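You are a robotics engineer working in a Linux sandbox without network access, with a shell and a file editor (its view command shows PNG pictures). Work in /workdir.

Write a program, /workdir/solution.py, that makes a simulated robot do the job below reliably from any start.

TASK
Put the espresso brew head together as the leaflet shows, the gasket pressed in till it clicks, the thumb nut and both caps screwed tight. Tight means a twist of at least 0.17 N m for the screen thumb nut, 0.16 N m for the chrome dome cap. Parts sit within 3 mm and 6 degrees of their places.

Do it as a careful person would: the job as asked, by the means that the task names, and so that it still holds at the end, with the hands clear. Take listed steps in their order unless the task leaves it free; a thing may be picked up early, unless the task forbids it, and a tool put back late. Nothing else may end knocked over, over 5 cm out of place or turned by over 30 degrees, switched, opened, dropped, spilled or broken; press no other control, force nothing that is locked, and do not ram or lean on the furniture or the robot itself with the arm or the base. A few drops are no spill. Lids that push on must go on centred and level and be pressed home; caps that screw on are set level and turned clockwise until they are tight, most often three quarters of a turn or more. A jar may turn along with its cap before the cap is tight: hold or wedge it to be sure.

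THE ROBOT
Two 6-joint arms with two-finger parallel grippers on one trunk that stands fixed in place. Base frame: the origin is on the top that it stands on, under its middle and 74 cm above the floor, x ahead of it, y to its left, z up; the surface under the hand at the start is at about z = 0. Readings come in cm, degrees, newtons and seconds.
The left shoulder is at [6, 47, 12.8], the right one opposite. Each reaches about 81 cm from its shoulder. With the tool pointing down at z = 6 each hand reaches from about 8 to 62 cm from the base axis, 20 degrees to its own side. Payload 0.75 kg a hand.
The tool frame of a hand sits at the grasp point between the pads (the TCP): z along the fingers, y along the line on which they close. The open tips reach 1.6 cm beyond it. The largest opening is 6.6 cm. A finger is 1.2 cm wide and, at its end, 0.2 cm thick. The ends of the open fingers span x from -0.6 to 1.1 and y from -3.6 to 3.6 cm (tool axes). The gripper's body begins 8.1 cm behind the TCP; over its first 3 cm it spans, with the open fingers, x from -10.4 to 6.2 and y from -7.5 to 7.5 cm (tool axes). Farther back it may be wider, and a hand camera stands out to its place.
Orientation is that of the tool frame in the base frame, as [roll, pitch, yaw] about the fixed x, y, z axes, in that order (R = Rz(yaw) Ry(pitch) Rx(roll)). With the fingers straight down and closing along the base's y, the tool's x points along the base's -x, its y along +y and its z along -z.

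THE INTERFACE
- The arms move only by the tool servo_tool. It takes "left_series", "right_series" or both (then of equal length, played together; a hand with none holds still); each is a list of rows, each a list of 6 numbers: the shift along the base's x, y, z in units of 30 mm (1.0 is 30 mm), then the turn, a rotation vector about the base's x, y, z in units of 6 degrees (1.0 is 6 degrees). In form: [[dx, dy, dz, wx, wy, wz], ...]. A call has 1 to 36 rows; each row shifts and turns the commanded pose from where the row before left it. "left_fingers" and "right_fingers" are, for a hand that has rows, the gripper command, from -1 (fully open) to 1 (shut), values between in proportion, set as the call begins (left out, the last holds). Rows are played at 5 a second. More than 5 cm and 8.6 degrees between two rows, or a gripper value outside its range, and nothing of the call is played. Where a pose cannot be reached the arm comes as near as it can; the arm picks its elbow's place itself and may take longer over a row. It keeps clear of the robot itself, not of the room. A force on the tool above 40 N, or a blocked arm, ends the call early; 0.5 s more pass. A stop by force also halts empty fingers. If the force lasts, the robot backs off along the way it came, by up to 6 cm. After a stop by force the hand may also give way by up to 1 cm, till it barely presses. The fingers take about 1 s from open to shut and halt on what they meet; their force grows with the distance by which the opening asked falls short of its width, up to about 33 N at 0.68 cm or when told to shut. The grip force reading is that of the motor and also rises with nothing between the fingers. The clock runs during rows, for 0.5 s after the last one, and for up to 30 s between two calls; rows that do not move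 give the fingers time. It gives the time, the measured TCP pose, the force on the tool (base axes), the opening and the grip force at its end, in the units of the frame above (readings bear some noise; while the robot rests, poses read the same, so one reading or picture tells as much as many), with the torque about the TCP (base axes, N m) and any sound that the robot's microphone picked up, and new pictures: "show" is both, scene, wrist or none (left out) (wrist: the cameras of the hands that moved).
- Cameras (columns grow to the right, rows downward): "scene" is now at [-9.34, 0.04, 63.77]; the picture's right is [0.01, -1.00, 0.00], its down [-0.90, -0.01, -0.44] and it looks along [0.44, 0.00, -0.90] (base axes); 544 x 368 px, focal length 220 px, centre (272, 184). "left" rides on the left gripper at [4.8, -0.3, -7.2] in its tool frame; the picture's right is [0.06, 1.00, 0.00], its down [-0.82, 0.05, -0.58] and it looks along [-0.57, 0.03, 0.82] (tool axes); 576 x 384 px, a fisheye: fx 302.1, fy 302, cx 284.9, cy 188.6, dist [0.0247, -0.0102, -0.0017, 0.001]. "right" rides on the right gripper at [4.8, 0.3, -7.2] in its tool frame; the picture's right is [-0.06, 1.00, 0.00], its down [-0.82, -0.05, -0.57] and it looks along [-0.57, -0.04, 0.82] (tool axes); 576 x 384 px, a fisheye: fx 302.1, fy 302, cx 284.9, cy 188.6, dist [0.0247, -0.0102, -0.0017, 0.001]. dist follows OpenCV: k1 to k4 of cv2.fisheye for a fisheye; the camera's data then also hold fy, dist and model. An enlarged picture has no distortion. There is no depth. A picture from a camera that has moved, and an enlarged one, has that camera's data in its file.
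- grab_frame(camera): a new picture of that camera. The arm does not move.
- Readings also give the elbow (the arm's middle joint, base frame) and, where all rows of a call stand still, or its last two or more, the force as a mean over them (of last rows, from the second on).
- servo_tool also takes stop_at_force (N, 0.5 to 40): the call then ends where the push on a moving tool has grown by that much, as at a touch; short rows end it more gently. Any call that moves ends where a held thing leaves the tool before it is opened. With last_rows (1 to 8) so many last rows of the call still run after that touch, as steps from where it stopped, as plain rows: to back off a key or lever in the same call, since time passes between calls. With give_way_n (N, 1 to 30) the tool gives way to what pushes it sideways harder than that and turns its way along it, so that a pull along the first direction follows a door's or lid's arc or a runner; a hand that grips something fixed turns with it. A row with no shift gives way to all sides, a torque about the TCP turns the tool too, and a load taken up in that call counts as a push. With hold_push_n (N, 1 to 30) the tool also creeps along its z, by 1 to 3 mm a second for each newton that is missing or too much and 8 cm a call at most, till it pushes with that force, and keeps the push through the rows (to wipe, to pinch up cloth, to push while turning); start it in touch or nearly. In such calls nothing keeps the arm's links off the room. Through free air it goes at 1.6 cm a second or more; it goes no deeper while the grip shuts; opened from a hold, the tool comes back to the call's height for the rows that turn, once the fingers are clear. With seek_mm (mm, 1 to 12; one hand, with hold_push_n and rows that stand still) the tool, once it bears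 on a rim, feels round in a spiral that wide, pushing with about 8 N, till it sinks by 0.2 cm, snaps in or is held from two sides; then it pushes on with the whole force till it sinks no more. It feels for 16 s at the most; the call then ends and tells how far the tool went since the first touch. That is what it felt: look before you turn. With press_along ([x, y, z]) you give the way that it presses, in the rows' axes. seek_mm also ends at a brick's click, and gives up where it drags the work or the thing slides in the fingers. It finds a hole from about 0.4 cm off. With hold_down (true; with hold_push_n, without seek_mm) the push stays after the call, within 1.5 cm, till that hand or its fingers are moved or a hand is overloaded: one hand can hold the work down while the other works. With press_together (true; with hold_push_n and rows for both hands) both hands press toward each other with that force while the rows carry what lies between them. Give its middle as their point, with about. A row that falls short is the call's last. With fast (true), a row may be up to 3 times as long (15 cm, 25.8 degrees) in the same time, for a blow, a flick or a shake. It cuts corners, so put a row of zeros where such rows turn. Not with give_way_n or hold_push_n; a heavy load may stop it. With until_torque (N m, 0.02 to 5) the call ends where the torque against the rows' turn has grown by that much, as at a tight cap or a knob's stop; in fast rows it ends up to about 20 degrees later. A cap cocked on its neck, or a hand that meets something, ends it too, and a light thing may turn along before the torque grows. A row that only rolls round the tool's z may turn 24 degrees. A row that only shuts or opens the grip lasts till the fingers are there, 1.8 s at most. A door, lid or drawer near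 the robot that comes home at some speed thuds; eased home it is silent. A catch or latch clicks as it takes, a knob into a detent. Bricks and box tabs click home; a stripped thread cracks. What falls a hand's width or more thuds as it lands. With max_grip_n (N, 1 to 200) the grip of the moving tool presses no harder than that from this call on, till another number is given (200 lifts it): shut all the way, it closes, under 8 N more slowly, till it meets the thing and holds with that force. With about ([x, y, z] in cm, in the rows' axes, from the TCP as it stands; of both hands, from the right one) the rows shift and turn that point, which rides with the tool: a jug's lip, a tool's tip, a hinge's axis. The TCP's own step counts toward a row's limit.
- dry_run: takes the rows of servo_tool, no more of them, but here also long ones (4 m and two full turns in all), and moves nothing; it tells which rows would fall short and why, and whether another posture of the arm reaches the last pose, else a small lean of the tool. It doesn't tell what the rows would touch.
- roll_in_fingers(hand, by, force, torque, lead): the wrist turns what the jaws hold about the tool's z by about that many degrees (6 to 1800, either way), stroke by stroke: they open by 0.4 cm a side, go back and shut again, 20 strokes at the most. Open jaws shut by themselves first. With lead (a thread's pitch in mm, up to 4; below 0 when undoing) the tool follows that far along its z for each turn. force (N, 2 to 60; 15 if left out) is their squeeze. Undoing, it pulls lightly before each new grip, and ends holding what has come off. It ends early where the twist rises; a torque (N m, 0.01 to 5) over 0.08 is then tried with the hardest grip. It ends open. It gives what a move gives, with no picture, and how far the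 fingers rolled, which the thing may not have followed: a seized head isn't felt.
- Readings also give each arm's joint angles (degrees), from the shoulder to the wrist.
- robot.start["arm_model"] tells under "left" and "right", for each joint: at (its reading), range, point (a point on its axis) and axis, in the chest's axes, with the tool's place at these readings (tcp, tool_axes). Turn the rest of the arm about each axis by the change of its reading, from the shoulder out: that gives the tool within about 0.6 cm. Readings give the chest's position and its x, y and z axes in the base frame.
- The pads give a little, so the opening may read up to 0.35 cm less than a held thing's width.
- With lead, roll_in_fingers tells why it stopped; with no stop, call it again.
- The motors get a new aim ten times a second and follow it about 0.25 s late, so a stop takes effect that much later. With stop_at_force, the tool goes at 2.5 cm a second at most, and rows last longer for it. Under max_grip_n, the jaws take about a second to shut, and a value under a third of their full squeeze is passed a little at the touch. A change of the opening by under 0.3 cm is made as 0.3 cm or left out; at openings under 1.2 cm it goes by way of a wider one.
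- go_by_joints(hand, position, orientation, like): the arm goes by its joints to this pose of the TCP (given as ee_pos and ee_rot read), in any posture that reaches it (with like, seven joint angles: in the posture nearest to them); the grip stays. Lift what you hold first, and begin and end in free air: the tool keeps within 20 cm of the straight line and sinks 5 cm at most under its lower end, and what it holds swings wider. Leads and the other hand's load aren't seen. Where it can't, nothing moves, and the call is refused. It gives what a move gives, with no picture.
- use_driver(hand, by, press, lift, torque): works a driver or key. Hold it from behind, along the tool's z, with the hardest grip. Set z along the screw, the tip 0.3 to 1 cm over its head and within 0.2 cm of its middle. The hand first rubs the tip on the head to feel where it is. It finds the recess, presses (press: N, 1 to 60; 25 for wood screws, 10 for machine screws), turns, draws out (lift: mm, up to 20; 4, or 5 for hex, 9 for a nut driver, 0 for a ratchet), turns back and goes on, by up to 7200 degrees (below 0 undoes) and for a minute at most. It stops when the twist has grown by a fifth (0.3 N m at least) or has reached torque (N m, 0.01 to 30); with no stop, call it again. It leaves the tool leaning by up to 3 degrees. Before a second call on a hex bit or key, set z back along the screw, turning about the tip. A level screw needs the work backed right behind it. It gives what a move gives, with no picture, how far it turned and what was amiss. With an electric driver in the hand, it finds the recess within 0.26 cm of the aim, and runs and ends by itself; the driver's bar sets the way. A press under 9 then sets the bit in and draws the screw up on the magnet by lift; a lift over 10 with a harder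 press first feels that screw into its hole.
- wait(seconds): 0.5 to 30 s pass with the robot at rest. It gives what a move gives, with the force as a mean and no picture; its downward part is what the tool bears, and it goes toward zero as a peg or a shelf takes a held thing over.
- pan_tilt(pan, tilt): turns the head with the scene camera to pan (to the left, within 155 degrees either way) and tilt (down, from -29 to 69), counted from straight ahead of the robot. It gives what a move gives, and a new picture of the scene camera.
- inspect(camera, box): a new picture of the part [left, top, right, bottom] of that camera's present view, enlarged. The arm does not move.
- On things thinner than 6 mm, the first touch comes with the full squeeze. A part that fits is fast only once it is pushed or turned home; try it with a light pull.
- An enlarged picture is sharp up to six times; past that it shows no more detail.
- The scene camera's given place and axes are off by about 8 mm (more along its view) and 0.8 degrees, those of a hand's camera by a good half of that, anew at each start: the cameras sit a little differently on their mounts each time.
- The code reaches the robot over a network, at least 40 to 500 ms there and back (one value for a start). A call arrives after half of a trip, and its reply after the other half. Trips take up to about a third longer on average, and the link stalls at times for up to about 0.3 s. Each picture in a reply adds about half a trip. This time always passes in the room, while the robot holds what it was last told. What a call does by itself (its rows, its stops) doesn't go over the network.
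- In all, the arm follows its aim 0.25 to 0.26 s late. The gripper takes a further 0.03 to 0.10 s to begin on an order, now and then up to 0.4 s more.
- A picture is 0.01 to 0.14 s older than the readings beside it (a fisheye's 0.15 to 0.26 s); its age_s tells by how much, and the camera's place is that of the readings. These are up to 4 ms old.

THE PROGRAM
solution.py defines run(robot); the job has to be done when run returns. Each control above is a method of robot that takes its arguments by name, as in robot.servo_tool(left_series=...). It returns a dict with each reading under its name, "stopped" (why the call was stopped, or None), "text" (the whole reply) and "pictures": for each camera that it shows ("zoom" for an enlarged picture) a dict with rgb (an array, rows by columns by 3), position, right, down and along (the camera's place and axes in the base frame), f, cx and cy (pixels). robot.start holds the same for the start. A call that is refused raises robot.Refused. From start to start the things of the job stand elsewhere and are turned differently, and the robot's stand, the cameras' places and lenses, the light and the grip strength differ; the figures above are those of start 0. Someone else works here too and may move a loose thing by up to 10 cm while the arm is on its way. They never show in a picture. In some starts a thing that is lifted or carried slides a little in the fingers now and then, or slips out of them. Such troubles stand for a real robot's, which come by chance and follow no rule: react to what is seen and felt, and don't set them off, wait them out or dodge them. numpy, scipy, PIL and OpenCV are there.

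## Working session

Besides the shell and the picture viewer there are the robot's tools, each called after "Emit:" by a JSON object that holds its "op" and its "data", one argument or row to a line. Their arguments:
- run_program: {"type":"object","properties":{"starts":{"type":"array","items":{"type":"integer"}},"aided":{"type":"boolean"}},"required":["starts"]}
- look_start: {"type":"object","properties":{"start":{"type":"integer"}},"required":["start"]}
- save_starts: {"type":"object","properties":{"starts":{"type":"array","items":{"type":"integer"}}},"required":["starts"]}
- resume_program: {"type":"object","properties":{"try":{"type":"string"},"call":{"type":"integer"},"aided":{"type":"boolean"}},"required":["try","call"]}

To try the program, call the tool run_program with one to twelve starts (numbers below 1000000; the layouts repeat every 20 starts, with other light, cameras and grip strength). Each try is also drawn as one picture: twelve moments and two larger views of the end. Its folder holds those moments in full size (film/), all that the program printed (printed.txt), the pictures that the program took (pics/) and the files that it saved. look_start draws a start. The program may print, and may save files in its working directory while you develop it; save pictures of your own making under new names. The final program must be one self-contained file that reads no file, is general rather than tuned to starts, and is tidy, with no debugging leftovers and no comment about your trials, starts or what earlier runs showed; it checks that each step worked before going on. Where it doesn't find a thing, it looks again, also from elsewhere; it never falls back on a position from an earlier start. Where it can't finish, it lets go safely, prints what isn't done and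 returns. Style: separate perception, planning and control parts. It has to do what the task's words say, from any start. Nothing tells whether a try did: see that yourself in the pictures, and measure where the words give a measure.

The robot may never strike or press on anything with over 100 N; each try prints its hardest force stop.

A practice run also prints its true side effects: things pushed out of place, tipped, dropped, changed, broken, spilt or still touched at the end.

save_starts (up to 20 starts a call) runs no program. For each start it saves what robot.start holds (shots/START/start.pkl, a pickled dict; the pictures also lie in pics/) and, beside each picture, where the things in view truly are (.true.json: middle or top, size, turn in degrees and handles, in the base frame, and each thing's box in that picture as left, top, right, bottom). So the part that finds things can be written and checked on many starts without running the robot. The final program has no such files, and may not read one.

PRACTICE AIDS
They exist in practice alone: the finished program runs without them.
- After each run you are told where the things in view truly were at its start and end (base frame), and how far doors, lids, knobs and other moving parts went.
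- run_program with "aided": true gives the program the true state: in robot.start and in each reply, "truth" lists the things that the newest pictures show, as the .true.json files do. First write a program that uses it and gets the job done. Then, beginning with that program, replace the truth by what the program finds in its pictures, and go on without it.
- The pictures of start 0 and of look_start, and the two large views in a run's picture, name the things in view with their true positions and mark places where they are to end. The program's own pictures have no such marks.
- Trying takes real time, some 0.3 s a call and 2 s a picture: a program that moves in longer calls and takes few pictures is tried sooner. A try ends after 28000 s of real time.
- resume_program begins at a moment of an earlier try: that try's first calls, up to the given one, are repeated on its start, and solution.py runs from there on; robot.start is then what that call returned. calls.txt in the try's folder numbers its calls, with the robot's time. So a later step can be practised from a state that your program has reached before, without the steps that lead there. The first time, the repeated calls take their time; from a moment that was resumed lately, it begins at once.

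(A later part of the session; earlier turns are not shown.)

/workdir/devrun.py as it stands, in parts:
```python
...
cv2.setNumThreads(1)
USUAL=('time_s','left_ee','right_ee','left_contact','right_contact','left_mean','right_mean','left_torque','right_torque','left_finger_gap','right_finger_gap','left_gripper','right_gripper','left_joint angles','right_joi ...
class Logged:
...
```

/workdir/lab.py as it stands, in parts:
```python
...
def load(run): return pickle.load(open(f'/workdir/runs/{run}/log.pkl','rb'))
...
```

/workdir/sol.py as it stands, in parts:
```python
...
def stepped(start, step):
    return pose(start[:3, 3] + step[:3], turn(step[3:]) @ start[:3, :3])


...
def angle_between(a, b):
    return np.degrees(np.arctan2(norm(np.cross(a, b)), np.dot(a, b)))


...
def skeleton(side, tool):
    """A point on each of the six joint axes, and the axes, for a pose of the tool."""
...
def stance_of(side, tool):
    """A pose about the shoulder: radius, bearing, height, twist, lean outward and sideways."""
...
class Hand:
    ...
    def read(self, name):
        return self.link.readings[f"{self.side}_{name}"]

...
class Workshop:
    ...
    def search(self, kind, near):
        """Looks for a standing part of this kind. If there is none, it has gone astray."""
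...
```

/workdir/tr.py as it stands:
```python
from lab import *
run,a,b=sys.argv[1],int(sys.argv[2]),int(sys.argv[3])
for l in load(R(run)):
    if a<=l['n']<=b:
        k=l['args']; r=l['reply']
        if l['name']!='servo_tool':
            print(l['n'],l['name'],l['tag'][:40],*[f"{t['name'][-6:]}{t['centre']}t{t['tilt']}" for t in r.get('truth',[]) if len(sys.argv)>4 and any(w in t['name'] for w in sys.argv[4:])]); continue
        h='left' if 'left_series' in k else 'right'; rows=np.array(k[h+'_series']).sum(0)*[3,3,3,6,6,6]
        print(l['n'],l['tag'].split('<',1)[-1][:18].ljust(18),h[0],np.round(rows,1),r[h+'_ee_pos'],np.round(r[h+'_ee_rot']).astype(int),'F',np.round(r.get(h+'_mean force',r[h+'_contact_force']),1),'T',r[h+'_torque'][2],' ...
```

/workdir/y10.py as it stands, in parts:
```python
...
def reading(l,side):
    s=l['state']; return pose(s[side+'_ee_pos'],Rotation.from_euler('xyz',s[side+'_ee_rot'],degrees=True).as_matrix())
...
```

Emit:
{"op": "run_program", "data": {
  "starts": [66,67,68,69,70,71],
  "aided": true
}}

```text
start 66: the program ran to its end; ended at 1789 s after 1054 calls; force stops 0; side effects: none; picture: runs/040_start66/film.png
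truly, at the start (base frame, cm): brew head body middle [31.7, -7.0, 4.1], turned -163.0 degrees; brass diffuser middle [15.1, 15.0, 0.8], turned 171.0 degrees; shower screen middle [42.8, 29.3, 0.6], turned 96.0 degrees; brass valve pin middle [17.8, -40.6, 2.0], turned -107.0 degrees; valve spring middle [13.8, -25.6, 1.2], turned 176.0 degrees; blue jet filter middle [23.2, -41.3, 2.0], turned -85.0 degrees; group gasket middle [29.2, 9.6, 0.8], turned -57.0 degrees; screen thumb nut middle [32.3, 21.7, 0.7], turned 98.0 degrees; chrome dome cap middle [37.8, -32.9, 1.7], turned 132.0 degrees; chrome dome cap middle [10.0, -2.4, 1.7], turned -20.0 degrees; leaflet middle [58.7, -11.2, 13.3], turned -87.0 degrees
truly, at the end (base frame, cm): brew head body middle [31.6, -7.6, 4.1], turned -166.0 degrees; brass diffuser middle [37.0, -6.2, 6.0], turned 130.0 degrees; shower screen middle [37.0, -6.2, 6.4], turned 20.0 degrees; brass valve pin middle [19.4, -43.6, 0.8], turned -151.0 degrees; valve spring middle [13.8, -25.6, 1.2], turned 176.0 degrees; blue jet filter middle [23.2, -41.3, 2.0], turned -85.0 degrees; group gasket middle [37.0, -6.2, 6.0], turned -105.0 degrees; screen thumb nut middle [37.0, -6.2, 7.7], turned 34.0 degrees; chrome dome cap middle [37.8, -32.9, 1.7], turned 132.0 degrees; chrome dome cap middle [10.0, -2.4, 1.7], turned -20.0 degrees
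                                                                                                                                                                                                                                                                                                                                                                                                                                                                                                                                                                                                                                                                                                                                                                                                                                                                                                                                                                                                                                                                                                                                                                                                                                                                                                                                                                                                                                                                                                                                                                                                                                                                                                                                                                                                                                                                                                                                                                                                                                                                                                                                                                                                                                                                                                                                                                                                                                                                                                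                                                                       
calls 1054 pics 189 cpu 215

start 67: the program ran to its end; ended at 3216 s after 1690 calls; force stops 1, the hardest at 46 N; side effects: brew valve was dropped, not set down; brew diffuser was dropped, not set down; brew cap0 was dropped, not set down; picture: runs/040_start67/film.png
truly, at the start (base frame, cm): brew head body middle [33.6, -6.9, 4.1], turned 96.0 degrees; brass diffuser middle [15.1, 22.7, 0.8], turned 6.0 degrees; shower screen middle [36.0, 42.9, 0.6], turned 163.0 degrees; brass valve pin middle [15.1, -20.5, 2.0], turned -22.0 degrees; valve spring middle [32.1, -23.3, 1.2], turned -82.0 degrees; blue jet filter middle [16.9, -9.3, 2.0], turned -18.0 degrees; group gasket middle [33.7, 34.6, 0.8], turned -45.0 degrees; screen thumb nut middle [28.8, 20.5, 0.7], turned 131.0 degrees; chrome dome cap middle [15.9, -32.4, 1.7], turned -94.0 degrees; chrome dome cap middle [17.8, 3.4, 1.7], turned -34.0 degrees; leaflet middle [60.5, 10.3, 13.3], turned -90.0 degrees
truly, at the end (base frame, cm): brew head body middle [33.3, -7.1, 4.1], turned 94.0 degrees; brass diffuser middle [33.8, -12.6, 6.0], turned 13.0 degrees; shower screen middle [33.8, -12.6, 6.4], turned -75.0 degrees; brass valve pin middle [33.2, -4.9, 7.0], turned 158.0 degrees; valve spring middle [33.2, -4.9, 7.8], turned -83.0 degrees; blue jet filter middle [32.7, 0.9, 7.0], turned -78.0 degrees; group gasket middle [33.8, -12.6, 6.0], turned 102.0 degrees; screen thumb nut middle [33.8, -12.6, 7.7], turned 62.0 degrees; chrome dome cap middle [33.2, -4.9, 8.3], turned 170.0 degrees; chrome dome cap middle [22.9, -3.1, 1.6], turned -157.0 degrees; leaflet middle [60.5, 10.3, 13.3],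 turned -90.0 degrees
                                                                                                                                                                                                                                                                                                                                                                                                                                                                                                                                                                                                                                                                                                                                                                                                                                                                                                                                                                                                                                                                                                                                                                                                                                                                                                                                                                                                                                                                                                                                                                                                                                                                                                                                                                                                                                                                                                                                                                                                                                                                                                                                                                                                                                                                                                                                                                                                                                                                          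                                                                                             
calls 1690 pics 300 cpu 351

start 68: the program ran to its end; ended at 5203 s after 2929 calls; force stops 0; side effects: none; picture: runs/040_start68/film.png
truly, at the start (base frame, cm): brew head body middle [36.7, -13.2, 4.1], turned 86.0 degrees; brass diffuser middle [20.0, 9.8, 0.8], turned 34.0 degrees; shower screen middle [41.8, 25.0, 0.6], turned 131.0 degrees; brass valve pin middle [27.2, -40.8, 2.0], turned -176.0 degrees; valve spring middle [19.1, -12.2, 1.2], turned -105.0 degrees; blue jet filter middle [27.7, -29.2, 2.0], turned 49.0 degrees; group gasket middle [35.0, 11.0, 0.8], turned 164.0 degrees; screen thumb nut middle [10.2, 10.7, 0.7], turned 29.0 degrees; chrome dome cap middle [21.7, -5.4, 1.7], turned -129.0 degrees; chrome dome cap middle [28.8, -46.5, 1.7], turned 1.0 degrees; leaflet middle [57.6, -15.6, 13.3], turned -85.0 degrees
truly, at the end (base frame, cm): brew head body middle [36.7, -13.2, 4.1], turned 86.0 degrees; brass diffuser middle [36.3, -18.7, 6.0], turned -1.0 degrees; shower screen middle [36.3, -18.7, 6.4], turned -175.0 degrees; brass valve pin middle [27.2, -40.8, 2.0], turned -176.0 degrees; valve spring middle [19.1, -12.2, 1.2], turned -105.0 degrees; blue jet filter middle [27.7, -29.2, 2.0], turned 49.0 degrees; group gasket middle [36.4, -18.7, 6.0], turned -164.0 degrees; screen thumb nut middle [36.4, -18.7, 7.7], turned -89.0 degrees; chrome dome cap middle [21.7, -5.4, 1.7], turned -129.0 degrees; chrome dome cap middle [28.8, -46.5, 1.7], turned 1.0 degrees
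                                                                                                                                                                                                                                                                                                                                                                                                                                                                                                                                                                                                                                                                                                                                                                                                                                                                                                                                                                                                                                                                                                                                                                                                                                                                                                                                                                                                                                                                                                                                                                                                                                                                                                                                                                                                                                                                                                                                                                                                                                                                                                                                                                                                                                                                                                                                                                                                                                                                                                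                                                                       
calls 2929 pics 463 cpu 417

start 69: the program ran to its end; ended at 2121 s after 1146 calls; force stops 0; side effects: none; picture: runs/040_start69/film.png
truly, at the start (base frame, cm): brew head body middle [33.2, 1.8, 4.1], turned 2.0 degrees; brass diffuser middle [17.2, 21.2, 0.8], turned -33.0 degrees; shower screen middle [25.2, 25.4, 0.6], turned -83.0 degrees; brass valve pin middle [28.5, -9.4, 2.0], turned 37.0 degrees; valve spring middle [42.0, -10.3, 1.2], turned 39.0 degrees; blue jet filter middle [40.9, -32.7, 2.0], turned 130.0 degrees; group gasket middle [13.6, 1.3, 0.8], turned -156.0 degrees; screen thumb nut middle [39.7, 22.5, 0.7], turned -98.0 degrees; chrome dome cap middle [30.1, -31.4, 1.7], turned -54.0 degrees; chrome dome cap middle [45.9, -20.4, 1.7], turned -36.0 degrees; leaflet middle [61.5, 5.6, 13.3], turned -95.0 degrees
truly, at the end (base frame, cm): brew head body middle [33.0, 3.3, 4.1], turned 4.0 degrees; brass diffuser middle [27.5, 2.9, 6.0], turned 9.0 degrees; shower screen middle [27.5, 2.9, 6.4], turned -71.0 degrees; brass valve pin middle [35.2, 3.5, 7.0], turned 42.0 degrees; valve spring middle [35.2, 3.5, 7.8], turned 159.0 degrees; blue jet filter middle [40.9, 3.9, 7.0], turned -133.0 degrees; group gasket middle [27.5, 2.9, 6.0], turned -142.0 degrees; screen thumb nut middle [27.5, 2.9, 7.7], turned -93.0 degrees; chrome dome cap middle [35.2, 3.5, 8.3], turned -28.0 degrees; chrome dome cap middle [40.9, 3.9, 8.3], turned -172.0 degrees
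                                                                                                                                                                                                                                                                                                                                                                                                                                                                                                                                                                                                                                                                                                                                                                                                                                                                                                                                                                                                                                                                                                                                                                                                                                                                                                                                                                                                                                                                                                                                                                                                                                                                                                                                                                                                                                                                                                                                                                                                                                                                                                                                                                                                                                                                                                                                                                                                                                                                                                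                                                                       
calls 1146 pics 204 cpu 242

start 70: the program ran to its end; ended at 1230 s after 682 calls; force stops 6, the hardest at 43 N; side effects: none; picture: runs/040_start70/film.png
truly, at the start (base frame, cm): brew head body middle [22.6, 2.8, 4.1], turned -103.0 degrees; brass diffuser middle [22.6, 26.2, 0.8], turned -162.0 degrees; shower screen middle [15.1, 24.4, 0.6], turned -108.0 degrees; brass valve pin middle [28.7, -34.2, 2.0], turned 132.0 degrees; valve spring middle [27.6, -24.9, 1.2], turned -178.0 degrees; blue jet filter middle [32.8, -15.2, 2.0], turned 18.0 degrees; group gasket middle [41.6, 39.8, 0.8], turned -68.0 degrees; screen thumb nut middle [45.3, -2.4, 0.7], turned 58.0 degrees; chrome dome cap middle [42.7, -36.9, 1.7], turned 42.0 degrees; chrome dome cap middle [5.6, -21.8, 1.7], turned 85.0 degrees; leaflet middle [60.9, 9.5, 13.3], turned -86.0 degrees
truly, at the end (base frame, cm): brew head body middle [22.6, 2.8, 4.1], turned -103.0 degrees; brass diffuser middle [23.9, 8.2, 6.0], turned -144.0 degrees; shower screen middle [23.9, 8.2, 6.4], turned -104.0 degrees; brass valve pin middle [28.7, -34.2, 2.0], turned 132.0 degrees; valve spring middle [27.6, -24.9, 1.2], turned -178.0 degrees; blue jet filter middle [32.8, -15.2, 2.0], turned 18.0 degrees; group gasket middle [23.9, 8.2, 6.0], turned 109.0 degrees; screen thumb nut middle [45.3, -2.4, 0.7], turned 58.0 degrees; chrome dome cap middle [42.7, -36.9, 1.7], turned 42.0 degrees; chrome dome cap middle [5.6, -21.8, 1.7], turned 85.0 degrees
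                                                                                                                                                                                                                                                                                                                                                                                                                                                                                                                                                                                                                                                                                                                                                                                                                                                                                                                                                                                                                                                                                                                                                                                                                                                                                                                                                                                                                                                                                                                                                                                                                                                                                                                                                                                                                                                                                                                                                                                                                                                                                                                                                                                                                                                                                                                                                                                                                                                                                                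                                                                        
calls 682 pics 115 cpu 118

start 71: the program ran to its end; ended at 4946 s after 2865 calls; force stops 4, the hardest at 48 N; side effects: none; picture: runs/040_start71/film.png
truly, at the start (base frame, cm): brew head body middle [27.8, -0.7, 4.1], turned -2.0 degrees; brass diffuser middle [5.8, 21.6, 0.8], turned 27.0 degrees; shower screen middle [33.6, 32.6, 0.6], turned 30.0 degrees; brass valve pin middle [3.8, -14.7, 2.0], turned 13.0 degrees; valve spring middle [33.5, -44.2, 1.2], turned 122.0 degrees; blue jet filter middle [37.4, -13.9, 2.0], turned 141.0 degrees; group gasket middle [27.3, 12.7, 0.8], turned -135.0 degrees; screen thumb nut middle [11.5, 4.5, 0.7], turned 24.0 degrees; chrome dome cap middle [13.4, -21.5, 1.7], turned 108.0 degrees; chrome dome cap middle [32.9, -29.3, 1.7], turned -153.0 degrees; leaflet middle [57.5, -5.9, 13.3], turned -93.0 degrees
truly, at the end (base frame, cm): brew head body middle [27.5, -1.4, 4.1], turned 0.0 degrees; shower screen middle [22.1, -1.4, 6.4], turned 33.0 degrees; valve spring middle [29.7, -1.4, 7.8], turned 174.0 degrees; blue jet filter middle [35.5, -1.4, 7.0], turned -106.0 degrees; group gasket middle [22.0, -1.4, 6.0], turned 138.0 degrees; screen thumb nut middle [22.0, -1.4, 7.7], turned -162.0 degrees; chrome dome cap middle [29.7, -1.4, 8.3], turned 50.0 degrees; chrome dome cap middle [35.5, -1.4, 8.3], turned -151.0 degrees; leaflet middle [57.5, -5.9, 13.3], turned -93.0 degrees
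                                                                                                                                                                                                                                                                                                                                                                                                                                                                                                                                                                                                                                                                                                                                                                                                                                                                                                                                                                                                                                                                                                                                                                                                                                                                                                                                                                                                                                                                                                                                                                                                                                                                                                                                                                                                                                                                                                                                                                                                                                                                                                                                                                                                                                                                                                                                                                                                                                                                                                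                                                                       
calls 2865 pics 513 cpu 889
```

```bash
cd /workdir; cat > rq.py <<'EOF'
"""one line per step: what happened in the recovery"""
import sys,glob,re
for d in sorted(sum((glob.glob(f'runs/{a.replace("_","_start") if "_" in a else a+"_*"}') for a in sys.argv[1:]),[])):
    print('##',d[5:]); steps=open(d+'/printed.txt').read().split('== CK ')[1:]
    for s in steps:
        L=s.split('\n'); out=[]; 
        for l in L:
            if 'INJECT' in l: out.append('DROP'+l.split()[0]+l.split()[2][0])
            elif ' examine ' in l:
                sc=float(re.search(r'\] (\d\.\d\d) ',l)[1]); t=re.search(r' tilt (\d+)',l); T=re.search(r'tilt(\d+)',l)
                out.append('x' if sc<1.1 else 'E%.1f(%s/%s)'%(sc,t[1],T[1] if T else '?'))
            elif re.match(r' \d+ grab ',l): out.append('G'+re.search(r'posture (\d)',l)[1])
            elif l.startswith('Setback') and 'astray' not in l: out.append('['+re.sub(r'^Setback: (the )?','',l)[-22:-1]+']')
            elif 'RELAY' in l: out.append('relay')
            elif 'SEARCH' in l: out.append('search')
            elif 'left the tool' in l and 'travel' in l: out.append('SLIP')
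            elif 'force' in l and 'stopped' in l: out.append('FORCE'+l.split()[2])
            elif l.startswith(('Stopped','CRASH','While')): out.append(l[:100])
            elif l.startswith('The brew'): out.append('DONE')
        if out: print(' ',L[0].split()[0],re.sub(r'(x )+x','xx',' '.join(out))[:420])
EOF
python3 rq.py 040
```

```text
## 040_start66
  0 relay SLIP E2.5(0/0) relay SLIP E2.5(0/0) relay
  1 relay
  2 relay [not where it was seen] search E2.3(0/0) E2.3(0/0) xx E2.0(0/0) xx E2.0(0/0) xx E2.0(0/0) DROP719w E2.3(0/0)
  3 relay
  4 E1.5(98/98) Stopped at 'pin into the middle port': the valve pin lies where no hand can take it.
## 040_start67
  0 relay [not where it was seen] search E2.4(0/0) DROP170w E1.7(89/90) G1 SLIP E1.7(89/90) G0 E2.3(1/0) relay [not where it was seen] search
  1 relay DROP437w E2.0(1/0) G0 E1.9(1/0)
  2 relay DROP612w E2.2(0/0)
  3 relay
  4 DROP892w E1.6(98/98) G0 E2.0(0/0)
  5 DROP1035h
  6 DROP1083h E1.1(179/90) E1.6(93/90) G0 FORCE1164 E2.1(1/0)
  7 DROP1289w E1.4(91/90) G1 E1.3(91/90) G0 E1.8(1/0) [not where it was seen] relay
  8 E1.3(89/90) G0 [arm did not get there] [arm did not get there] [arm did not get there] [arm did not get there] [arm did not get there] [arm did not get there] [arm did not get there] [arm did not get there] [arm did not get there] [arm did not get there] [arm did not get there] [arm did not get there] [arm did not get there] Stopped at 'cap on the end port': too many attempts failed. While clearing up: the arm did no
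## 040_start68
  0 DROP74w E2.3(0/0) G0 E2.4(0/0) relay
  1 relay DROP287w E2.0(1/0) G0 E2.0(1/0)
  2 relay
  3 DROP509w E1.9(4/180) relay [ut does not get tight] [ut does not get tight] [gripped on its thread] [gripped on its thread] [ut does not get tight] [gripped on its thread] [ut does not get tight] [gripped on its thread] [gripped on its thread] [gripped on its thread] [ut does not get tight] [gripped on its thread] [ut does not get tight] Stopped at 'thumb nut on the stud': too many attempts failed.
## 040_start69
  0 DROP77w xx E2.2(0/0) G0 E2.4(0/0)
  5 DROP537w E1.8(2/0) G0 E1.9(3/0)
  6 DROP675w E2.1(0/0) G0 E2.0(0/0)
  8 relay DROP939w E1.8(0/0) G0 E1.8(1/0) DONE
## 040_start70
  0 DROP80w E2.0(50/49) G0 E2.3(0/0)
  1 DROP238w
  2 E2.2(0/?) FORCE361 FORCE400 FORCE425 [ gasket did not click] FORCE528 [ gasket did not click] FORCE569 FORCE608 [ gasket did not click] xx E1.8(180/180) Stopped at 'gasket round the screen': the group gasket lies where no hand can take it.
## 040_start71
  0 DROP76w E2.4(0/0)
  3 DROP257h E2.0(0/0) G0 E2.1(0/0)
  4 DROP508w E1.7(98/98) G1 E1.6(97/98) G0 SLIP E1.6(99/98) G0 E2.0(0/0)
  5 DROP786w E1.2(13/0) xx E1.6(19/0) G0 [find the valve spring] E1.1(16/0) E1.2(16/0) x E1.7(20/0) G0 [find the valve spring] E1.2(16/0) E1.1(13/0) x E1.6(162/0) G0 [find the valve spring] E1.2(3/0) x E1.1(18/0) E1.6(20/0) G0 [find the valve spring] E1.2(18/0) E1.2(5/0) xx E1.3(15/0) G0 FORCE1342 FORCE1344 FORCE1347 [rm does not get there] x E1.1(11/0) x E1.1(8/0) x E1.3(10/0) G0 FORCE1517 [rm does not get there] E1.1(1
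  6 search DROP1797w E1.6(95/90) G1 SLIP E1.8(91/90) G0 E2.1(0/0)
  7 DROP1993w E1.3(92/90) xx E1.3(20/90) G0 [not find the dome cap] E1.3(92/90) x E1.4(3/0)
  8 search [not where it was seen] search E1.3(90/90) G1 E1.3(90/90) x E1.1(89/90) E1.2(92/90) x G0 SLIP E1.2(90/90) xx G1 E1.3(89/90) xx G0 E1.7(1/0) DONE While clearing up: the arm did not get there. While clearing up: the arm did not get there.
```

```bash
cd /workdir; ls runs/040_start67 | head -30; grep -E "INJECT|thud|grab |PUT DOWN|lowered|load" runs/040_start67/printed.txt | grep -B2 -E "PUT DOWN|thud|INJECT" | grep -v "^--" | sed -E 's/ top .* foot/ foot/; s/ miss.*//; s/; the comm.*//' | cut -c1-130 | head -70
```

```text
calls.txt
ck_0.pkl
ck_1.pkl
ck_2.pkl
ck_3.pkl
ck_4.pkl
ck_5.pkl
ck_6.pkl
ck_7.pkl
ck_8.pkl
film
film.png
log.pkl
own
pics
printed.txt
solution.py
  75 load 0.87 gap 3.81 foot [13.07  9.19  3.38] T[13.0, 8.7] z[3.5, 5.2] tilt0
  82 lowered left 0.49
 85 PUT DOWN left [12.81  9.01  6.25]
  165 load 0.40 gap 3.94 foot [12.85  8.39 -0.21] T[12.8, 8.5] z[0.0, 1.6] tilt0
   !! call 168 play<follow<insert<do ['heard: thud']
 170 INJECT way brass diffuser [21.24  3.78 13.61]
 205 grab left brass diffuser cost 8.0 width 4.0 -> posture 1 stance [  46.7   -67.79    3.3  -108.3    -0.      0.  ] cpu 52
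   !! call 216 play<follow<travel<put_down ['heard: thud', 'stopped in row 8 (left hand): the held thing left the tool
  263 load 0.62 gap 3.92 foot [18.73 22.75  3.61] T[19.0, 22.0] z[4.0, 5.8] tilt1
  271 lowered left 0.16
 273 PUT DOWN left [18.56 23.96  5.23]
  321 load 0.85 gap 3.84 foot [20.77 -2.98  3.51] T[20.7, -3.2] z[3.6, 5.3] tilt1
  328 lowered left 0.45
 331 PUT DOWN left [20.92 -2.84  5.96]
  408 load 0.67 gap 4.3 foot [20.97 -2.98  3.52] T[20.9, -3.2] z[3.6, 4.9] tilt0
  415 lowered left 0.51
 418 PUT DOWN left [20.89 -2.82  6.01]
  432 load 0.66 gap 4.3 foot [21.   -3.31 -0.2 ] T[20.9, -3.2] z[0.0, 1.2] tilt0
   !! call 435 play<follow<insert<do ['heard: thud']
 437 INJECT way shower screen [28.25 -7.38 14.01]
  482 load 0.76 gap 4.35 foot [  7.3  -15.01   3.68] T[7.3, -15.0] z[3.8, 5.2] tilt2
  489 lowered left 0.40
 492 PUT DOWN right [  6.95 -15.22   6.03]
  576 load 0.81 gap 0.43 foot [20.91 -2.77  3.58] T[20.9, -3.0] z[3.7, 5.3] tilt1
  584 lowered left 0.43
 587 PUT DOWN left [19.59 -4.92  6.41]
  607 load 0.87 gap 0.46 foot [21.04 -3.56 -0.22] T[21.0, -3.4] z[0.0, 1.5] tilt0
   !! call 610 play<follow<insert<do ['heard: thud']
 612 INJECT way group gasket [21.18 -3.63 13.28]
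  727 load 0.76 gap 2.21 foot [20.97 -2.98  3.75] T[20.9, -3.3] z[3.9, 5.3] tilt1
  734 lowered left 0.50
 737 PUT DOWN left [21.05 -3.07  6.  ]
  786 lowered left 0.60
  887 load 0.89 gap 1.08 foot [ 15.02 -20.64  -0.19] T[15.1, -20.5] z[0.0, 4.0] tilt0
   !! call 890 play<follow<insert<do ['heard: thud']
 892 INJECT way valve pin [ 16.54 -18.65  13.08]
  940 load 0.72 gap 1.09 foot [ 13.23 -18.98   3.83] T[13.2, -18.6] z[4.1, 8.2] tilt2
  947 lowered left 0.31
 949 PUT DOWN right [ 12.23 -19.67   7.65]
  1028 load 0.40 gap 1.66 foot [ 31.84 -23.55  -0.  ] T[32.1, -23.3] z[0.0, 2.4] tilt0
  1031 load 0.75 gap 1.66 foot [33.08 -5.07 12.18] T[33.1, -5.0] z[12.2, 14.6] tilt1
 1035 INJECT hover valve spring [33.08 -5.07 12.18]
  1076 load 0.66 gap 1.3 foot [17.09 -9.11 -0.17] T[16.9, -9.3] z[0.0, 4.0] tilt0
  1079 load 0.76 gap 1.3 foot [33.11  1.13  9.74] T[33.0, 1.1] z[9.9, 14.0] tilt2
 1083 INJECT hover jet filter [33.11  1.13  9.74]
  1170 load 0.64 gap 1.33 foot [27.26 16.93  3.17] T[27.6, 16.2] z[3.6, 7.6] tilt1
  1178 lowered left 0.19
 1180 PUT DOWN left [26.56 18.01  7.22]
  1265 lowered left 0.02
  1284 load 0.71 gap 3.13 foot [ 15.67 -32.64  -0.12] T[15.9, -32.5] z[0.0, 3.3] tilt0
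   !! call 1287 play<follow<insert<do ['heard: thud', 'stops so far: 1, the hardest at 46 N']
 1289 INJECT way dome cap [31.91 -7.54 14.69]
  1356 load 0.42 gap 3.12 foot [31.93 44.25  5.05] T[30.7, 44.7] z[3.4, 7.0] tilt88 yaw-90.0
  1362 lowered left 0.58
 1364 PUT DOWN left [30.79 44.97  6.  ]
  1413 load 0.65 gap 3.13 foot [30.82 44.87  3.33] T[31.0, 44.8] z[3.4, 6.9] tilt3
  1420 lowered left 0.50
 1423 PUT DOWN left [31.57 45.03  6.63]
  1484 load 0.72 gap 3.12 foot [14.87 -5.26  3.02] T[14.8, -5.5] z[3.2, 6.5] tilt1
  1495 lowered left 0.43
 1498 PUT DOWN left [14.86 -4.75  6.89]
```

```bash
cd /workdir; cp solution.py tmp/inject_solution.py; cat > solution.py <<'EOF'
def run(robot): robot.wait(seconds=1)
EOF
sed -n '/STEP 8/,$p' runs/040_start67/printed.txt | grep -v "setback in" | sed -E 's/; the comm.*//' | cut -c1-260 | head -22;  tail -12 runs/040_start71/printed.txt | grep -v "^ *$" | cut -c1-260
```

```text
STEP 8 cap on the end port
   !! call 1591 play<follow<travel<park ['stops so far: 1, the hardest at 46 N']
 1592 take left dome cap [16.22  2.84  0.  ]  twist -45 lean 0 cost 0.7
   !! call 1594 play<follow<travel<take ['stops so far: 1, the hardest at 46 N']
   !! call 1595 play<set_gap<take<fetch ['stops so far: 1, the hardest at 46 N']
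  1597 part 0.74 [16.28  3.62 -0.16] T[16.2, 3.2] z[0.0, 3.3] tilt0
   !! call 1598 play<nudge<approach<take ['stops so far: 1, the hardest at 46 N']
   !! call 1599 play<nudge<settle<approach ['stops so far: 1, the hardest at 46 N']
  1600 part 0.72 [16.28  3.63 -0.16] T[16.2, 3.2] z[0.0, 3.3] tilt0
   !! call 1601 play<nudge<settle<take ['stops so far: 1, the hardest at 46 N']
   !! call 1602 play<nudge<settle<take ['stops so far: 1, the hardest at 46 N']
   !! call 1603 play<set_gap<take<fetch ['stops so far: 1, the hardest at 46 N']
  1604 load 0.68 gap 3.09 top [ 0.03  0.02 -0.32] axis [-0.5  0.7] foot [16.3   3.65 -0.11] T[16.3, 3.2] z[0.0, 3.3] tilt0
   !! call 1606 play<follow<insert<do ['stops so far: 1, the hardest at 46 N', 'stopped in row 5 (left hand): the held thing left the tool
Setback: the dome cap has gone astray.
   !! call 1609 play<follow<travel<tour ['stops so far: 1, the hardest at 46 N']
   !! call 1610 play<set_gap<tour<suspects ['stops so far: 1, the hardest at 46 N']
   !! call 1614 play<follow<travel<tour ['stops so far: 1, the hardest at 46 N']
   !! call 1615 play<set_gap<tour<suspects ['stops so far: 1, the hardest at 46 N']
   !! call 1619 play<follow<travel<tour ['stops so far: 1, the hardest at 46 N']
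   !! call 1620 play<set_gap<tour<suspects ['stops so far: 1, the hardest at 46 N']
  1621 suspects False [[23.0, -3.0], [3.0, 5.0], [27.0, -14.0]]
   !! call 2857 play<follow<rise<let_go ['stops so far: 4, the hardest at 48 N']
  2858 body [0.81 0.55] [101, 727] [27.79 -1.39 -0.05] yaw 0.0 tilt 0.3 T[27.5, -1.4] z[0.0, 8.1] tilt0 yaw0.0
  2859 onbody 0.79 [-0.05 -0.04 -0.04] at 6.60 tilt 0.9 T[35.5, -1.4] z[6.6, 9.9] tilt0
The brew head is put together.
   !! call 2860 play<set_gap<let_go<open_hand ['stops so far: 4, the hardest at 48 N']
   !! call 2861 play<follow<rise<let_go ['stops so far: 4, the hardest at 48 N']
   !! call 2863 play<follow<travel<park ['stops so far: 5, the hardest at 48 N', 'stopped in row 24 (right hand): the arm was blocked; the commanded pose is now the measured one']
While clearing up: the arm did not get there.
   !! call 2865 play<follow<travel<park ['right hand out of reach, approached as far as the arm can: row 1 (row 1: joint 3, 5 at its end (1 is at the shoulder); short by 0.0 cm and 6.0 degrees)', 'stops so far: 5, the hardest at 48 N']
While clearing up: the arm did not get there.
calls 2865 pics 513 cpu 889
```

Emit:
{"op": "resume_program", "data": {
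  "try": "040_start67",
  "call": 170
}}

```text
start 67: the program ran to its end; ended at 345 s after 1 calls; force stops 0; side effects: none; picture: runs/041_start67/film.png
truly, at the start (base frame, cm): brew head body middle [33.6, -6.9, 4.1], turned 96.0 degrees; brass diffuser middle [15.1, 22.7, 0.8], turned 6.0 degrees; shower screen middle [36.0, 42.9, 0.6], turned 163.0 degrees; brass valve pin middle [15.1, -20.5, 2.0], turned -22.0 degrees; valve spring middle [32.1, -23.3, 1.2], turned -82.0 degrees; blue jet filter middle [16.9, -9.3, 2.0], turned -18.0 degrees; group gasket middle [33.7, 34.6, 0.8], turned -45.0 degrees; screen thumb nut middle [28.8, 20.5, 0.7], turned 131.0 degrees; chrome dome cap middle [15.9, -32.4, 1.7], turned -94.0 degrees; chrome dome cap middle [17.8, 3.4, 1.7], turned -34.0 degrees; leaflet middle [60.5, 10.3, 13.3], turned -90.0 degrees
truly, at the end (base frame, cm): brew head body middle [33.6, -6.9, 4.1], turned 96.0 degrees; brass diffuser middle [23.6, 3.4, 1.9], turned -86.0 degrees; shower screen middle [36.0, 42.9, 0.6], turned 163.0 degrees; brass valve pin middle [15.1, -20.5, 2.0], turned -22.0 degrees; valve spring middle [32.1, -23.3, 1.2], turned -82.0 degrees; blue jet filter middle [16.9, -9.3, 2.0], turned -18.0 degrees; group gasket middle [33.7, 34.6, 0.8], turned -45.0 degrees; screen thumb nut middle [28.8, 20.5, 0.7], turned 131.0 degrees; chrome dome cap middle [15.9, -32.4, 1.7], turned -94.0 degrees; chrome dome cap middle [16.2, 3.2, 1.7], turned -41.0 degrees; leaflet middle [60.5, 10.3, 13.3], turned -90.0 degrees
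```

Emit:
{"op": "resume_program", "data": {
  "try": "040_start67",
  "call": 274
}}

```text
start 67: the program ran to its end; ended at 546 s after 1 calls; force stops 4, the hardest at 86 N; side effects: none; picture: runs/042_start67/film.png
truly, at the start (base frame, cm): brew head body middle [33.6, -6.9, 4.1], turned 96.0 degrees; brass diffuser middle [15.1, 22.7, 0.8], turned 6.0 degrees; shower screen middle [36.0, 42.9, 0.6], turned 163.0 degrees; brass valve pin middle [15.1, -20.5, 2.0], turned -22.0 degrees; valve spring middle [32.1, -23.3, 1.2], turned -82.0 degrees; blue jet filter middle [16.9, -9.3, 2.0], turned -18.0 degrees; group gasket middle [33.7, 34.6, 0.8], turned -45.0 degrees; screen thumb nut middle [28.8, 20.5, 0.7], turned 131.0 degrees; chrome dome cap middle [15.9, -32.4, 1.7], turned -94.0 degrees; chrome dome cap middle [17.8, 3.4, 1.7], turned -34.0 degrees; leaflet middle [60.5, 10.3, 13.3], turned -90.0 degrees
truly, at the end (base frame, cm): brew head body middle [33.6, -6.9, 4.1], turned 96.0 degrees; brass diffuser middle [22.6, 20.8, 0.8], turned -171.0 degrees; shower screen middle [36.0, 42.9, 0.6], turned 163.0 degrees; brass valve pin middle [15.1, -20.5, 2.0], turned -22.0 degrees; valve spring middle [32.1, -23.3, 1.2], turned -82.0 degrees; blue jet filter middle [16.9, -9.3, 2.0], turned -18.0 degrees; group gasket middle [33.7, 34.6, 0.8], turned -45.0 degrees; screen thumb nut middle [28.8, 20.5, 0.7], turned 131.0 degrees; chrome dome cap middle [15.9, -32.4, 1.7], turned -94.0 degrees; chrome dome cap middle [16.2, 3.2, 1.7], turned -41.0 degrees
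```

```bash
cd /workdir; python3 tr.py 040_67 259 274 diffuser | cut -c1-150; grep -n "^ *2[0-9][0-9] \(grab\|stray\|examine\)" runs/040_start67/printed.txt | cut -c1-170
```

```text
259 set_gap<grab<retri l [0. 0. 0. 0. 0. 0.] [23.59, 21.24, 2.44] [ 178  -40 -175] F [0.2 0.2 1.3] T 0.06 g 3.94 22.9  
260 dry_run 0 would_clear<way_to<travel<put_down<ret ffuser[22.3, 20.8, 1.9]t90
261 follow<travel<put_ l [ -4.6   1.7   3.8 -78.8 -73.1 -62.8] [18.7, 22.85, 6.07] [-178   51   89] F [1.1 0.1 0.3] T -0.08 g 3.92 21.5  
262 follow<travel<put_ l [0. 0. 0. 0. 0. 0.] [18.69, 22.9, 6.01] [-178   51   89] F [0.4 0.  0.6] T -0.05 g 3.92 21.7  
263 inspect 0 look<see_load<put_down<retrieve<fetch< ffuser[19.0, 22.0, 4.9]t1
264 nudge<approach<put l [ 0.3  0.3 -2.4 -0.2  0.3 -0.6] [19.24, 23.01, 3.72] [-178   51   89] F [ 0.2 -0.3  0.9] T 0.02 g 3.92 21.7  
265 nudge<settle<appro l [-0.2  0.1 -0.5 -0.3  0.  -0.1] [19.01, 23.1, 3.23] [-178   52   88] F [-0.1 -1.1  0.4] T -0.01 g 3.92 22.0  
266 nudge<step_down<lo l [ 0.  -0.  -0.1  0.   0.   0. ] [18.98, 23.18, 3.16] [-178   52   88] F [ 0.6 -0.6  0.6] T 0.04 g 3.92 21.4  
267 nudge<step_down<lo l [ 0.  -0.1 -0.4  0.   0.   0. ] [19.03, 23.17, 2.68] [-178   51   89] F [-0.2 -0.6  0.4] T 0.01 g 3.92 21.5  
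268 nudge<step_down<lo l [ 0.  -0.1 -0.4  0.   0.   0. ] [19.06, 23.14, 2.34] [-178   51   89] F [ 0.1 -0.1  0.6] T 0.03 g 3.92 22.1  
269 nudge<step_down<lo l [ 0.  -0.1 -0.4  0.   0.   0. ] [19.13, 23.12, 2.06] [-178   52   89] F [0.  0.6 1.6] T 0.02 g 3.92 21.5  
270 nudge<step_down<lo l [-0.  -0.1 -0.4  0.   0.   0. ] [19.16, 22.95, 1.95] [-178   52   88] F [-1.4  3.9 11. ] T 0.0 g 3.92 21.5  
271 nudge<lower<put_do l [0.  0.  0.2 0.  0.  0. ] [19.16, 22.94, 1.95] [-178   52   88] F [0.1 2.  4.6] T 0.01 g 3.92 21.8  
272 set_gap<let_go<put l [0. 0. 0. 0. 0. 0.] [19.16, 22.94, 1.95] [-178   52   88] F [0.1 0.3 0.5] T -0.02 g 5.8 0.0  
273 follow<rise<let_go l [-0.1  0.2  4.1  0.8  0.2 -0.3] [18.54, 23.25, 5.57] [-176   50   90] F [ 0.1  0.4 -2.4] T -0.04 g 5.8 0.0  
274 dry_run 0 would_clear<way_to<tour<suspects<hidin ffuser[19.5, 22.1, 0.8]t0
31:  203 examine [24.02  3.64  1.1 ] 1.68 [23.65  3.76  1.73] tilt 89 yaw 4 T[23.6, 3.4] z[-0.6, 4.4] tilt90 yaw-86.0 cpu 48
33: 205 grab left brass diffuser cost 8.0 width 4.0 -> posture 1 stance [  46.7   -67.79    3.3  -108.3    -0.      0.  ] cpu 52
34:  209 stray 0.58 [23.57  3.82  1.75] tilt 90 yaw 4 T[23.6, 3.4] z[-0.6, 4.4] tilt90 yaw-86.0
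35:  212 stray 0.53 [23.55  3.82  1.77] tilt 90 yaw 4 T[23.6, 3.4] z[-0.6, 4.4] tilt90 yaw-86.0
36: 214 grabbed None gap 3.94
41:  247 examine [22.46 21.4   1.1 ] 1.66 [22.22 21.35  1.71] tilt 89 yaw 3 T[22.3, 20.9] z[-0.6, 4.4] tilt90 yaw-86.0 cpu 62
43: 249 grab left brass diffuser cost 2.8 width 4.0 -> posture 0 stance [ 30.99 -55.6    2.83  58.96 -20.63 -34.27] cpu 66
44:  253 stray 0.50 [22.33 21.16  1.58] tilt 89 yaw 4 T[22.3, 20.9] z[-0.6, 4.4] tilt90 yaw-86.0
45:  256 stray 0.50 [22.25 21.21  1.63] tilt 89 yaw 4 T[22.3, 20.9] z[-0.6, 4.4] tilt90 yaw-86.0
46: 259 grabbed None gap 3.94
```

```bash
cd /workdir; sed -i "s/'head pan','truth')/'head pan','truth','stops so far')/" devrun.py; cat > pr.py <<'EOF'
import sys,re
run,a,b=sys.argv[1].replace('_','_start'),int(sys.argv[2]),int(sys.argv[3]); n=0
for l in open(f'runs/{run}/printed.txt'):
    m=re.match(r'\s+(?:!! call )?(\d+) ',l); n=int(m[1]) if m else n
    l=re.sub(r"'stops so far[^']*',? ?",'',l).replace('; the commanded pose is now the measured one','')
    if a<=n<=b and not l.rstrip().endswith('[]') and 'setback in' not in l and l.strip() and not (len(sys.argv)>4 and re.search(sys.argv[4],l)): print(re.sub(r'\s+',' ',l)[:200])
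EOF
python3 pr.py 040_67 1630 1660; python3 - <<'EOF'
import pickle
for run,ns,side in(('040_start67',range(1638,1656),'left'),('040_start71',range(2858,2866),'right')):
  for l in pickle.load(open(f'runs/{run}/log.pkl','rb')):
    if l['n'] in ns and l['name']=='servo_tool':
        s=l['state']; print(l['n'],l['tag'][2:36],s[side+'_ee_pos'],s[side+'_joint angles'],s[side+'_contact_force'])
EOF
```

```text
 1640 examine [23.42 -3.37 1.1 ] 1.32 [22.94 -3.19 1.33] tilt 89 yaw 112 T[22.9, -3.1] z[-0.3, 3.6] tilt90 yaw-157.0 cpu 339 
 1640 TRACKED dome cap [22.94 -3.19 1.6 ] tilt 90 yaw 112 
 1644 grab left dome cap cost 5.6 width 3.2 -> posture 0 stance [ 51.56 -71.8 2.45 177.69 35.28 19.92] cpu 342 
 !! call 1646 play<follow<travel<grab ['left hand out of reach, approached as far as the arm can: row 25 (row 25: joint 6 at its end (1 is at the shoulder); short by 0.6 cm and 6.0 degrees)', ] 
Setback: the arm did not get there. 
 !! call 1649 play<follow<travel<tour ['left hand out of reach, approached as far as the arm can: row 1 (row 1: joint 6 at its end (1 is at the shoulder); short by 0.1 cm and 5.0 degrees)', ] 
Setback: the arm did not get there. 
 !! call 1652 play<follow<travel<tour ['left hand out of reach, approached as far as the arm can: row 1 (row 1: joint 6 at its end (1 is at the shoulder); short by 0.1 cm and 5.0 degrees)', ] 
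Setback: the arm did not get there. 
 !! call 1655 play<follow<travel<tour ['left hand out of reach, approached as far as the arm can: row 1 (row 1: joint 6 at its end (1 is at the shoulder); short by 0.1 cm and 6.0 degrees)', ] 
Setback: the arm did not get there. 
 !! call 1658 play<follow<travel<tour ['left hand out of reach, approached as far as the arm can: row 1 (row 1: joint 6 at its end (1 is at the shoulder); short by 0.2 cm and 4.0 degrees)', ] 
Setback: the arm did not get there. 
1638 play<follow<travel<circle<examine< [26.27, 46.11, 28.86] [4.5, -27.5, 0.0, 104.7, -2.0, 103.9, 5.2] [0.2, -0.3, -0.1]
1639 play<set_gap<circle<examine<track_ [26.27, 46.11, 28.86] [4.5, -27.5, 0.0, 104.7, -2.0, 103.9, 5.2] [0.4, -0.3, -0.7]
1642 play<follow<travel<park<way_to<can [26.26, 46.11, 28.86] [4.5, -27.6, 0.0, 104.7, -2.0, 103.9, 5.2] [0.4, -0.6, 0.7]
1646 play<follow<travel<grab<retrieve<f [29.96, 8.47, 19.31] [67.4, -3.1, 0.0, 111.8, -37.3, 37.0, 175.8] [1.5, -4.6, 0.7]
1649 play<follow<travel<tour<suspects<h [29.91, 8.34, 19.44] [67.2, -3.5, 0.0, 112.3, -37.5, 35.6, 175.7] [1.2, -5.0, -0.1]
1652 play<follow<travel<tour<suspects<h [29.99, 8.43, 19.6] [66.9, -4.0, 0.0, 113.1, -38.0, 34.3, 175.9] [0.8, -4.1, 1.2]
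1655 play<follow<travel<tour<suspects<h [30.21, 8.5, 19.65] [66.4, -4.2, 0.0, 113.4, -37.9, 33.5, 175.5] [0.8, -3.2, 1.2]
2860 play<set_gap<let_go<open_hand<fini [35.7, -1.45, 14.13] [57.0, 44.2, 0.0, 38.3, -0.4, 99.1, -17.4] [1.2, 2.8, 1.3]
2861 play<follow<rise<let_go<open_hand< [35.78, -1.37, 17.83] [57.0, 53.6, 0.0, 12.8, -0.5, 115.7, -17.1] [-1.2, -1.6, 0.4]
2863 play<follow<travel<park<finish<run [52.35, -37.99, 35.37] [12.8, 38.2, 0.0, 3.9, -5.2, 126.7, -2.1] [1.7, 0.0, 2.0]
2865 play<follow<travel<park<finish<run [52.35, -37.99, 35.36] [12.8, 38.2, 0.0, 3.9, -5.1, 126.7, -2.1] [2.1, -0.1, 1.5]
```

```bash
cd /workdir; cat > y13.py <<'EOF'
from y10 import *
L={l['n']:l for l in load('040_start71')}
print(L[2862]['reply']['text'][:600]); print([x for x in L[2863]['reply']['text'].split('\n') if 'allow' in x])
t=reading(L[2862],'right')
for k,row in enumerate(L[2863]['args']['right_series']):
    t=stepped(t,np.array(row)*ROW_UNITS); p,a=skeleton('right',t)
    if k%2==0: print(k+1,t[:3,3].round(1),stance_of('right',t).round(0),'span %.1f pitch %.0f'%(norm(p[3]-p[0]),angle_between(a[3],a[5])))
# joint 6 against the twist
for run,side in(('040_start67','left'),):
    for l in load(run)[1200:1660:23]:
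        r=reading(l,side); p,a=skeleton(side,r); print(np.round(stance_of(side,r)[3:]),l['state'][side+'_joint angles'][-1],round(np.degrees(np.arctan2(np.cross(a[4],r[:3,1])@r[:3,2],a[4]@r[:3,1]))),end=' | ')
EOF
python3 y13.py
```

```text
every row is in reach
["right joints allow a turn about the tool's z of: [80.0, -80.0]"]
1 [35.8 -1.3 17.8] [55. 57. 18. 17.  2. -1.] span 59.4 pitch 101
3 [37.2 -4.9 18.5] [52. 53. 18. 16.  2. -1.] span 57.8 pitch 97
5 [38.2 -8.5 19.1] [50. 50. 19. 15.  2. -1.] span 56.2 pitch 94
7 [ 39.  -12.   19.8] [48. 47. 20. 14.  1. -1.] span 54.7 pitch 93
9 [ 39.4 -15.5  20.4] [46. 43. 20. 13.  1. -1.] span 53.3 pitch 91
11 [ 39.5 -22.2  21.7] [42. 37. 22. 11.  1. -1.] span 50.5 pitch 90
13 [ 38.4 -28.5  23. ] [37. 30. 23.  9.  0. -1.] span 48.0 pitch 91
15 [ 36.4 -34.1  24.4] [33. 23. 24.  7. -0. -1.] span 45.7 pitch 92
17 [ 33.6 -39.   25.7] [29. 16. 26.  5. -0. -2.] span 43.8 pitch 95
19 [ 30. -43.  27.] [24.  9. 27.  3. -1. -2.] span 42.2 pitch 99
21 [ 26.  -46.1  28.4] [20.  2. 28.  1. -1. -2.] span 41.0 pitch 103
23 [ 26.  -46.1  28.4] [20.  2. 28.  1. -1. -2.] span 41.0 pitch 103
[ 1. -2.  2.] 2.7 -3 | [ 1. -1.  1.] 1.5 -2 | [ 2. -3.  2.] 2.3 -2 | [1. 0. 2.] 1.9 -2 | [ 5. -2.  2.] 6.0 -6 | [ 5. -2.  2.] 6.0 -6 | [ 5. -2.  2.] 6.0 -6 | [-15. -11.   4.] -9.9 10 | [ 1. -2.  2.] 3.4 -3 | [ -4.  44. -28.] -126.5 126 | [110.  -3.   1.] 110.7 -111 | [-102.   -1.    1.] -100.5 101 | [ 0. -1.  1.] 1.8 -2 | [ 5. -2.  2.] 5.9 -6 | [ 5. -2.  2.] 5.9 -6 | [ 4. -2.  2.] 5.8 -6 | [ 4. -2.  2.] 5.8 -6 | [ 4. -2.  2.] 5.8 -6 | [106.  -3.   2.] 106.5 -107 | [ 4. -1.  2.] 5.2 -5 | 
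```

```bash
cd /workdir; python3 - <<'EOF'
import pickle,glob,collections,re
c=collections.Counter(); ex={}
for f in sorted(glob.glob('runs/03[79]*/log.pkl')+glob.glob('runs/040*/log.pkl')):
    for l in pickle.load(open(f,'rb')):
        if l['name']=='dry_run':
            t=l['reply']['text']; k=(re.sub(r'[-\d.]+','#',t)[:20],'meet' if 'would meet' in t else tuple(sorted(set(re.findall(r'joint [\d, ]+ at',t)))),l['tag'].split('<')[2][:8]); c[k]+=1; ex[k]=(f[5:16],l['n'],t[:330])
for k,v in c.most_common(): print(v,k)
for k in list(ex)[1:6]: print(ex[k])
L={l['n']:l for l in pickle.load(open('runs/040_start67/log.pkl','rb'))}
for n in(1643,1645,1648): print(n,L[n]['reply']['text'][:400])
EOF
```

```text
2437 ('every row is in reac', (), 'travel')
993 ('every row is in reac', (), 'can_work')
432 ('every row is in reac', (), 'tour')
92 ('right hand would fal', 'meet', 'can_work')
35 ('every row is in reac', (), 'insert')
15 ('left hand would fall', ('joint 6 at',), 'travel')
12 ('left hand would fall', ('joint 6 at',), 'tour')
1 ('left hand would fall', ('joint 6 at',), 'can_work')
1 ('right hand would fal', ('joint 3, 5 at',), 'travel')
('040_start71', 2770, 'every row is in reach')
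('040_start71', 2749, 'every row is in reach')
('040_start71', 1989, 'every row is in reach')
('040_start66', 1050, "right hand would fall short: row 27, 28 (row 27: the arm would meet the robot's body; short by 0.4 cm and 0.0 degrees; no clear posture reaches the last pose from here; it does with the tool turned by [-14.0, 3.0, 3.0] degrees about the base axes)")
('040_start67', 1643, 'left hand would fall short: row 21, 22, 23, 24, 25, 26, 27, 28, 29, 30, 31 (row 21: joint 6 at its end (1 is at the shoulder); short by 0.8 cm and 8.0 degrees; another posture of the arm reaches the last pose)')
1643 left hand would fall short: row 21, 22, 23, 24, 25, 26, 27, 28, 29, 30, 31 (row 21: joint 6 at its end (1 is at the shoulder); short by 0.8 cm and 8.0 degrees; another posture of the arm reaches the last pose)
1645 left hand would fall short: row 22, 23, 24, 25, 26, 27, 28 (row 22: joint 6 at its end (1 is at the shoulder); short by 0.9 cm and 8.0 degrees; another posture of the arm reaches the last pose)
1648 left hand would fall short: row 1, 2, 3 (row 1: joint 6 at its end (1 is at the shoulder); short by 0.1 cm and 12.0 degrees; another posture of the arm reaches the last pose)
```

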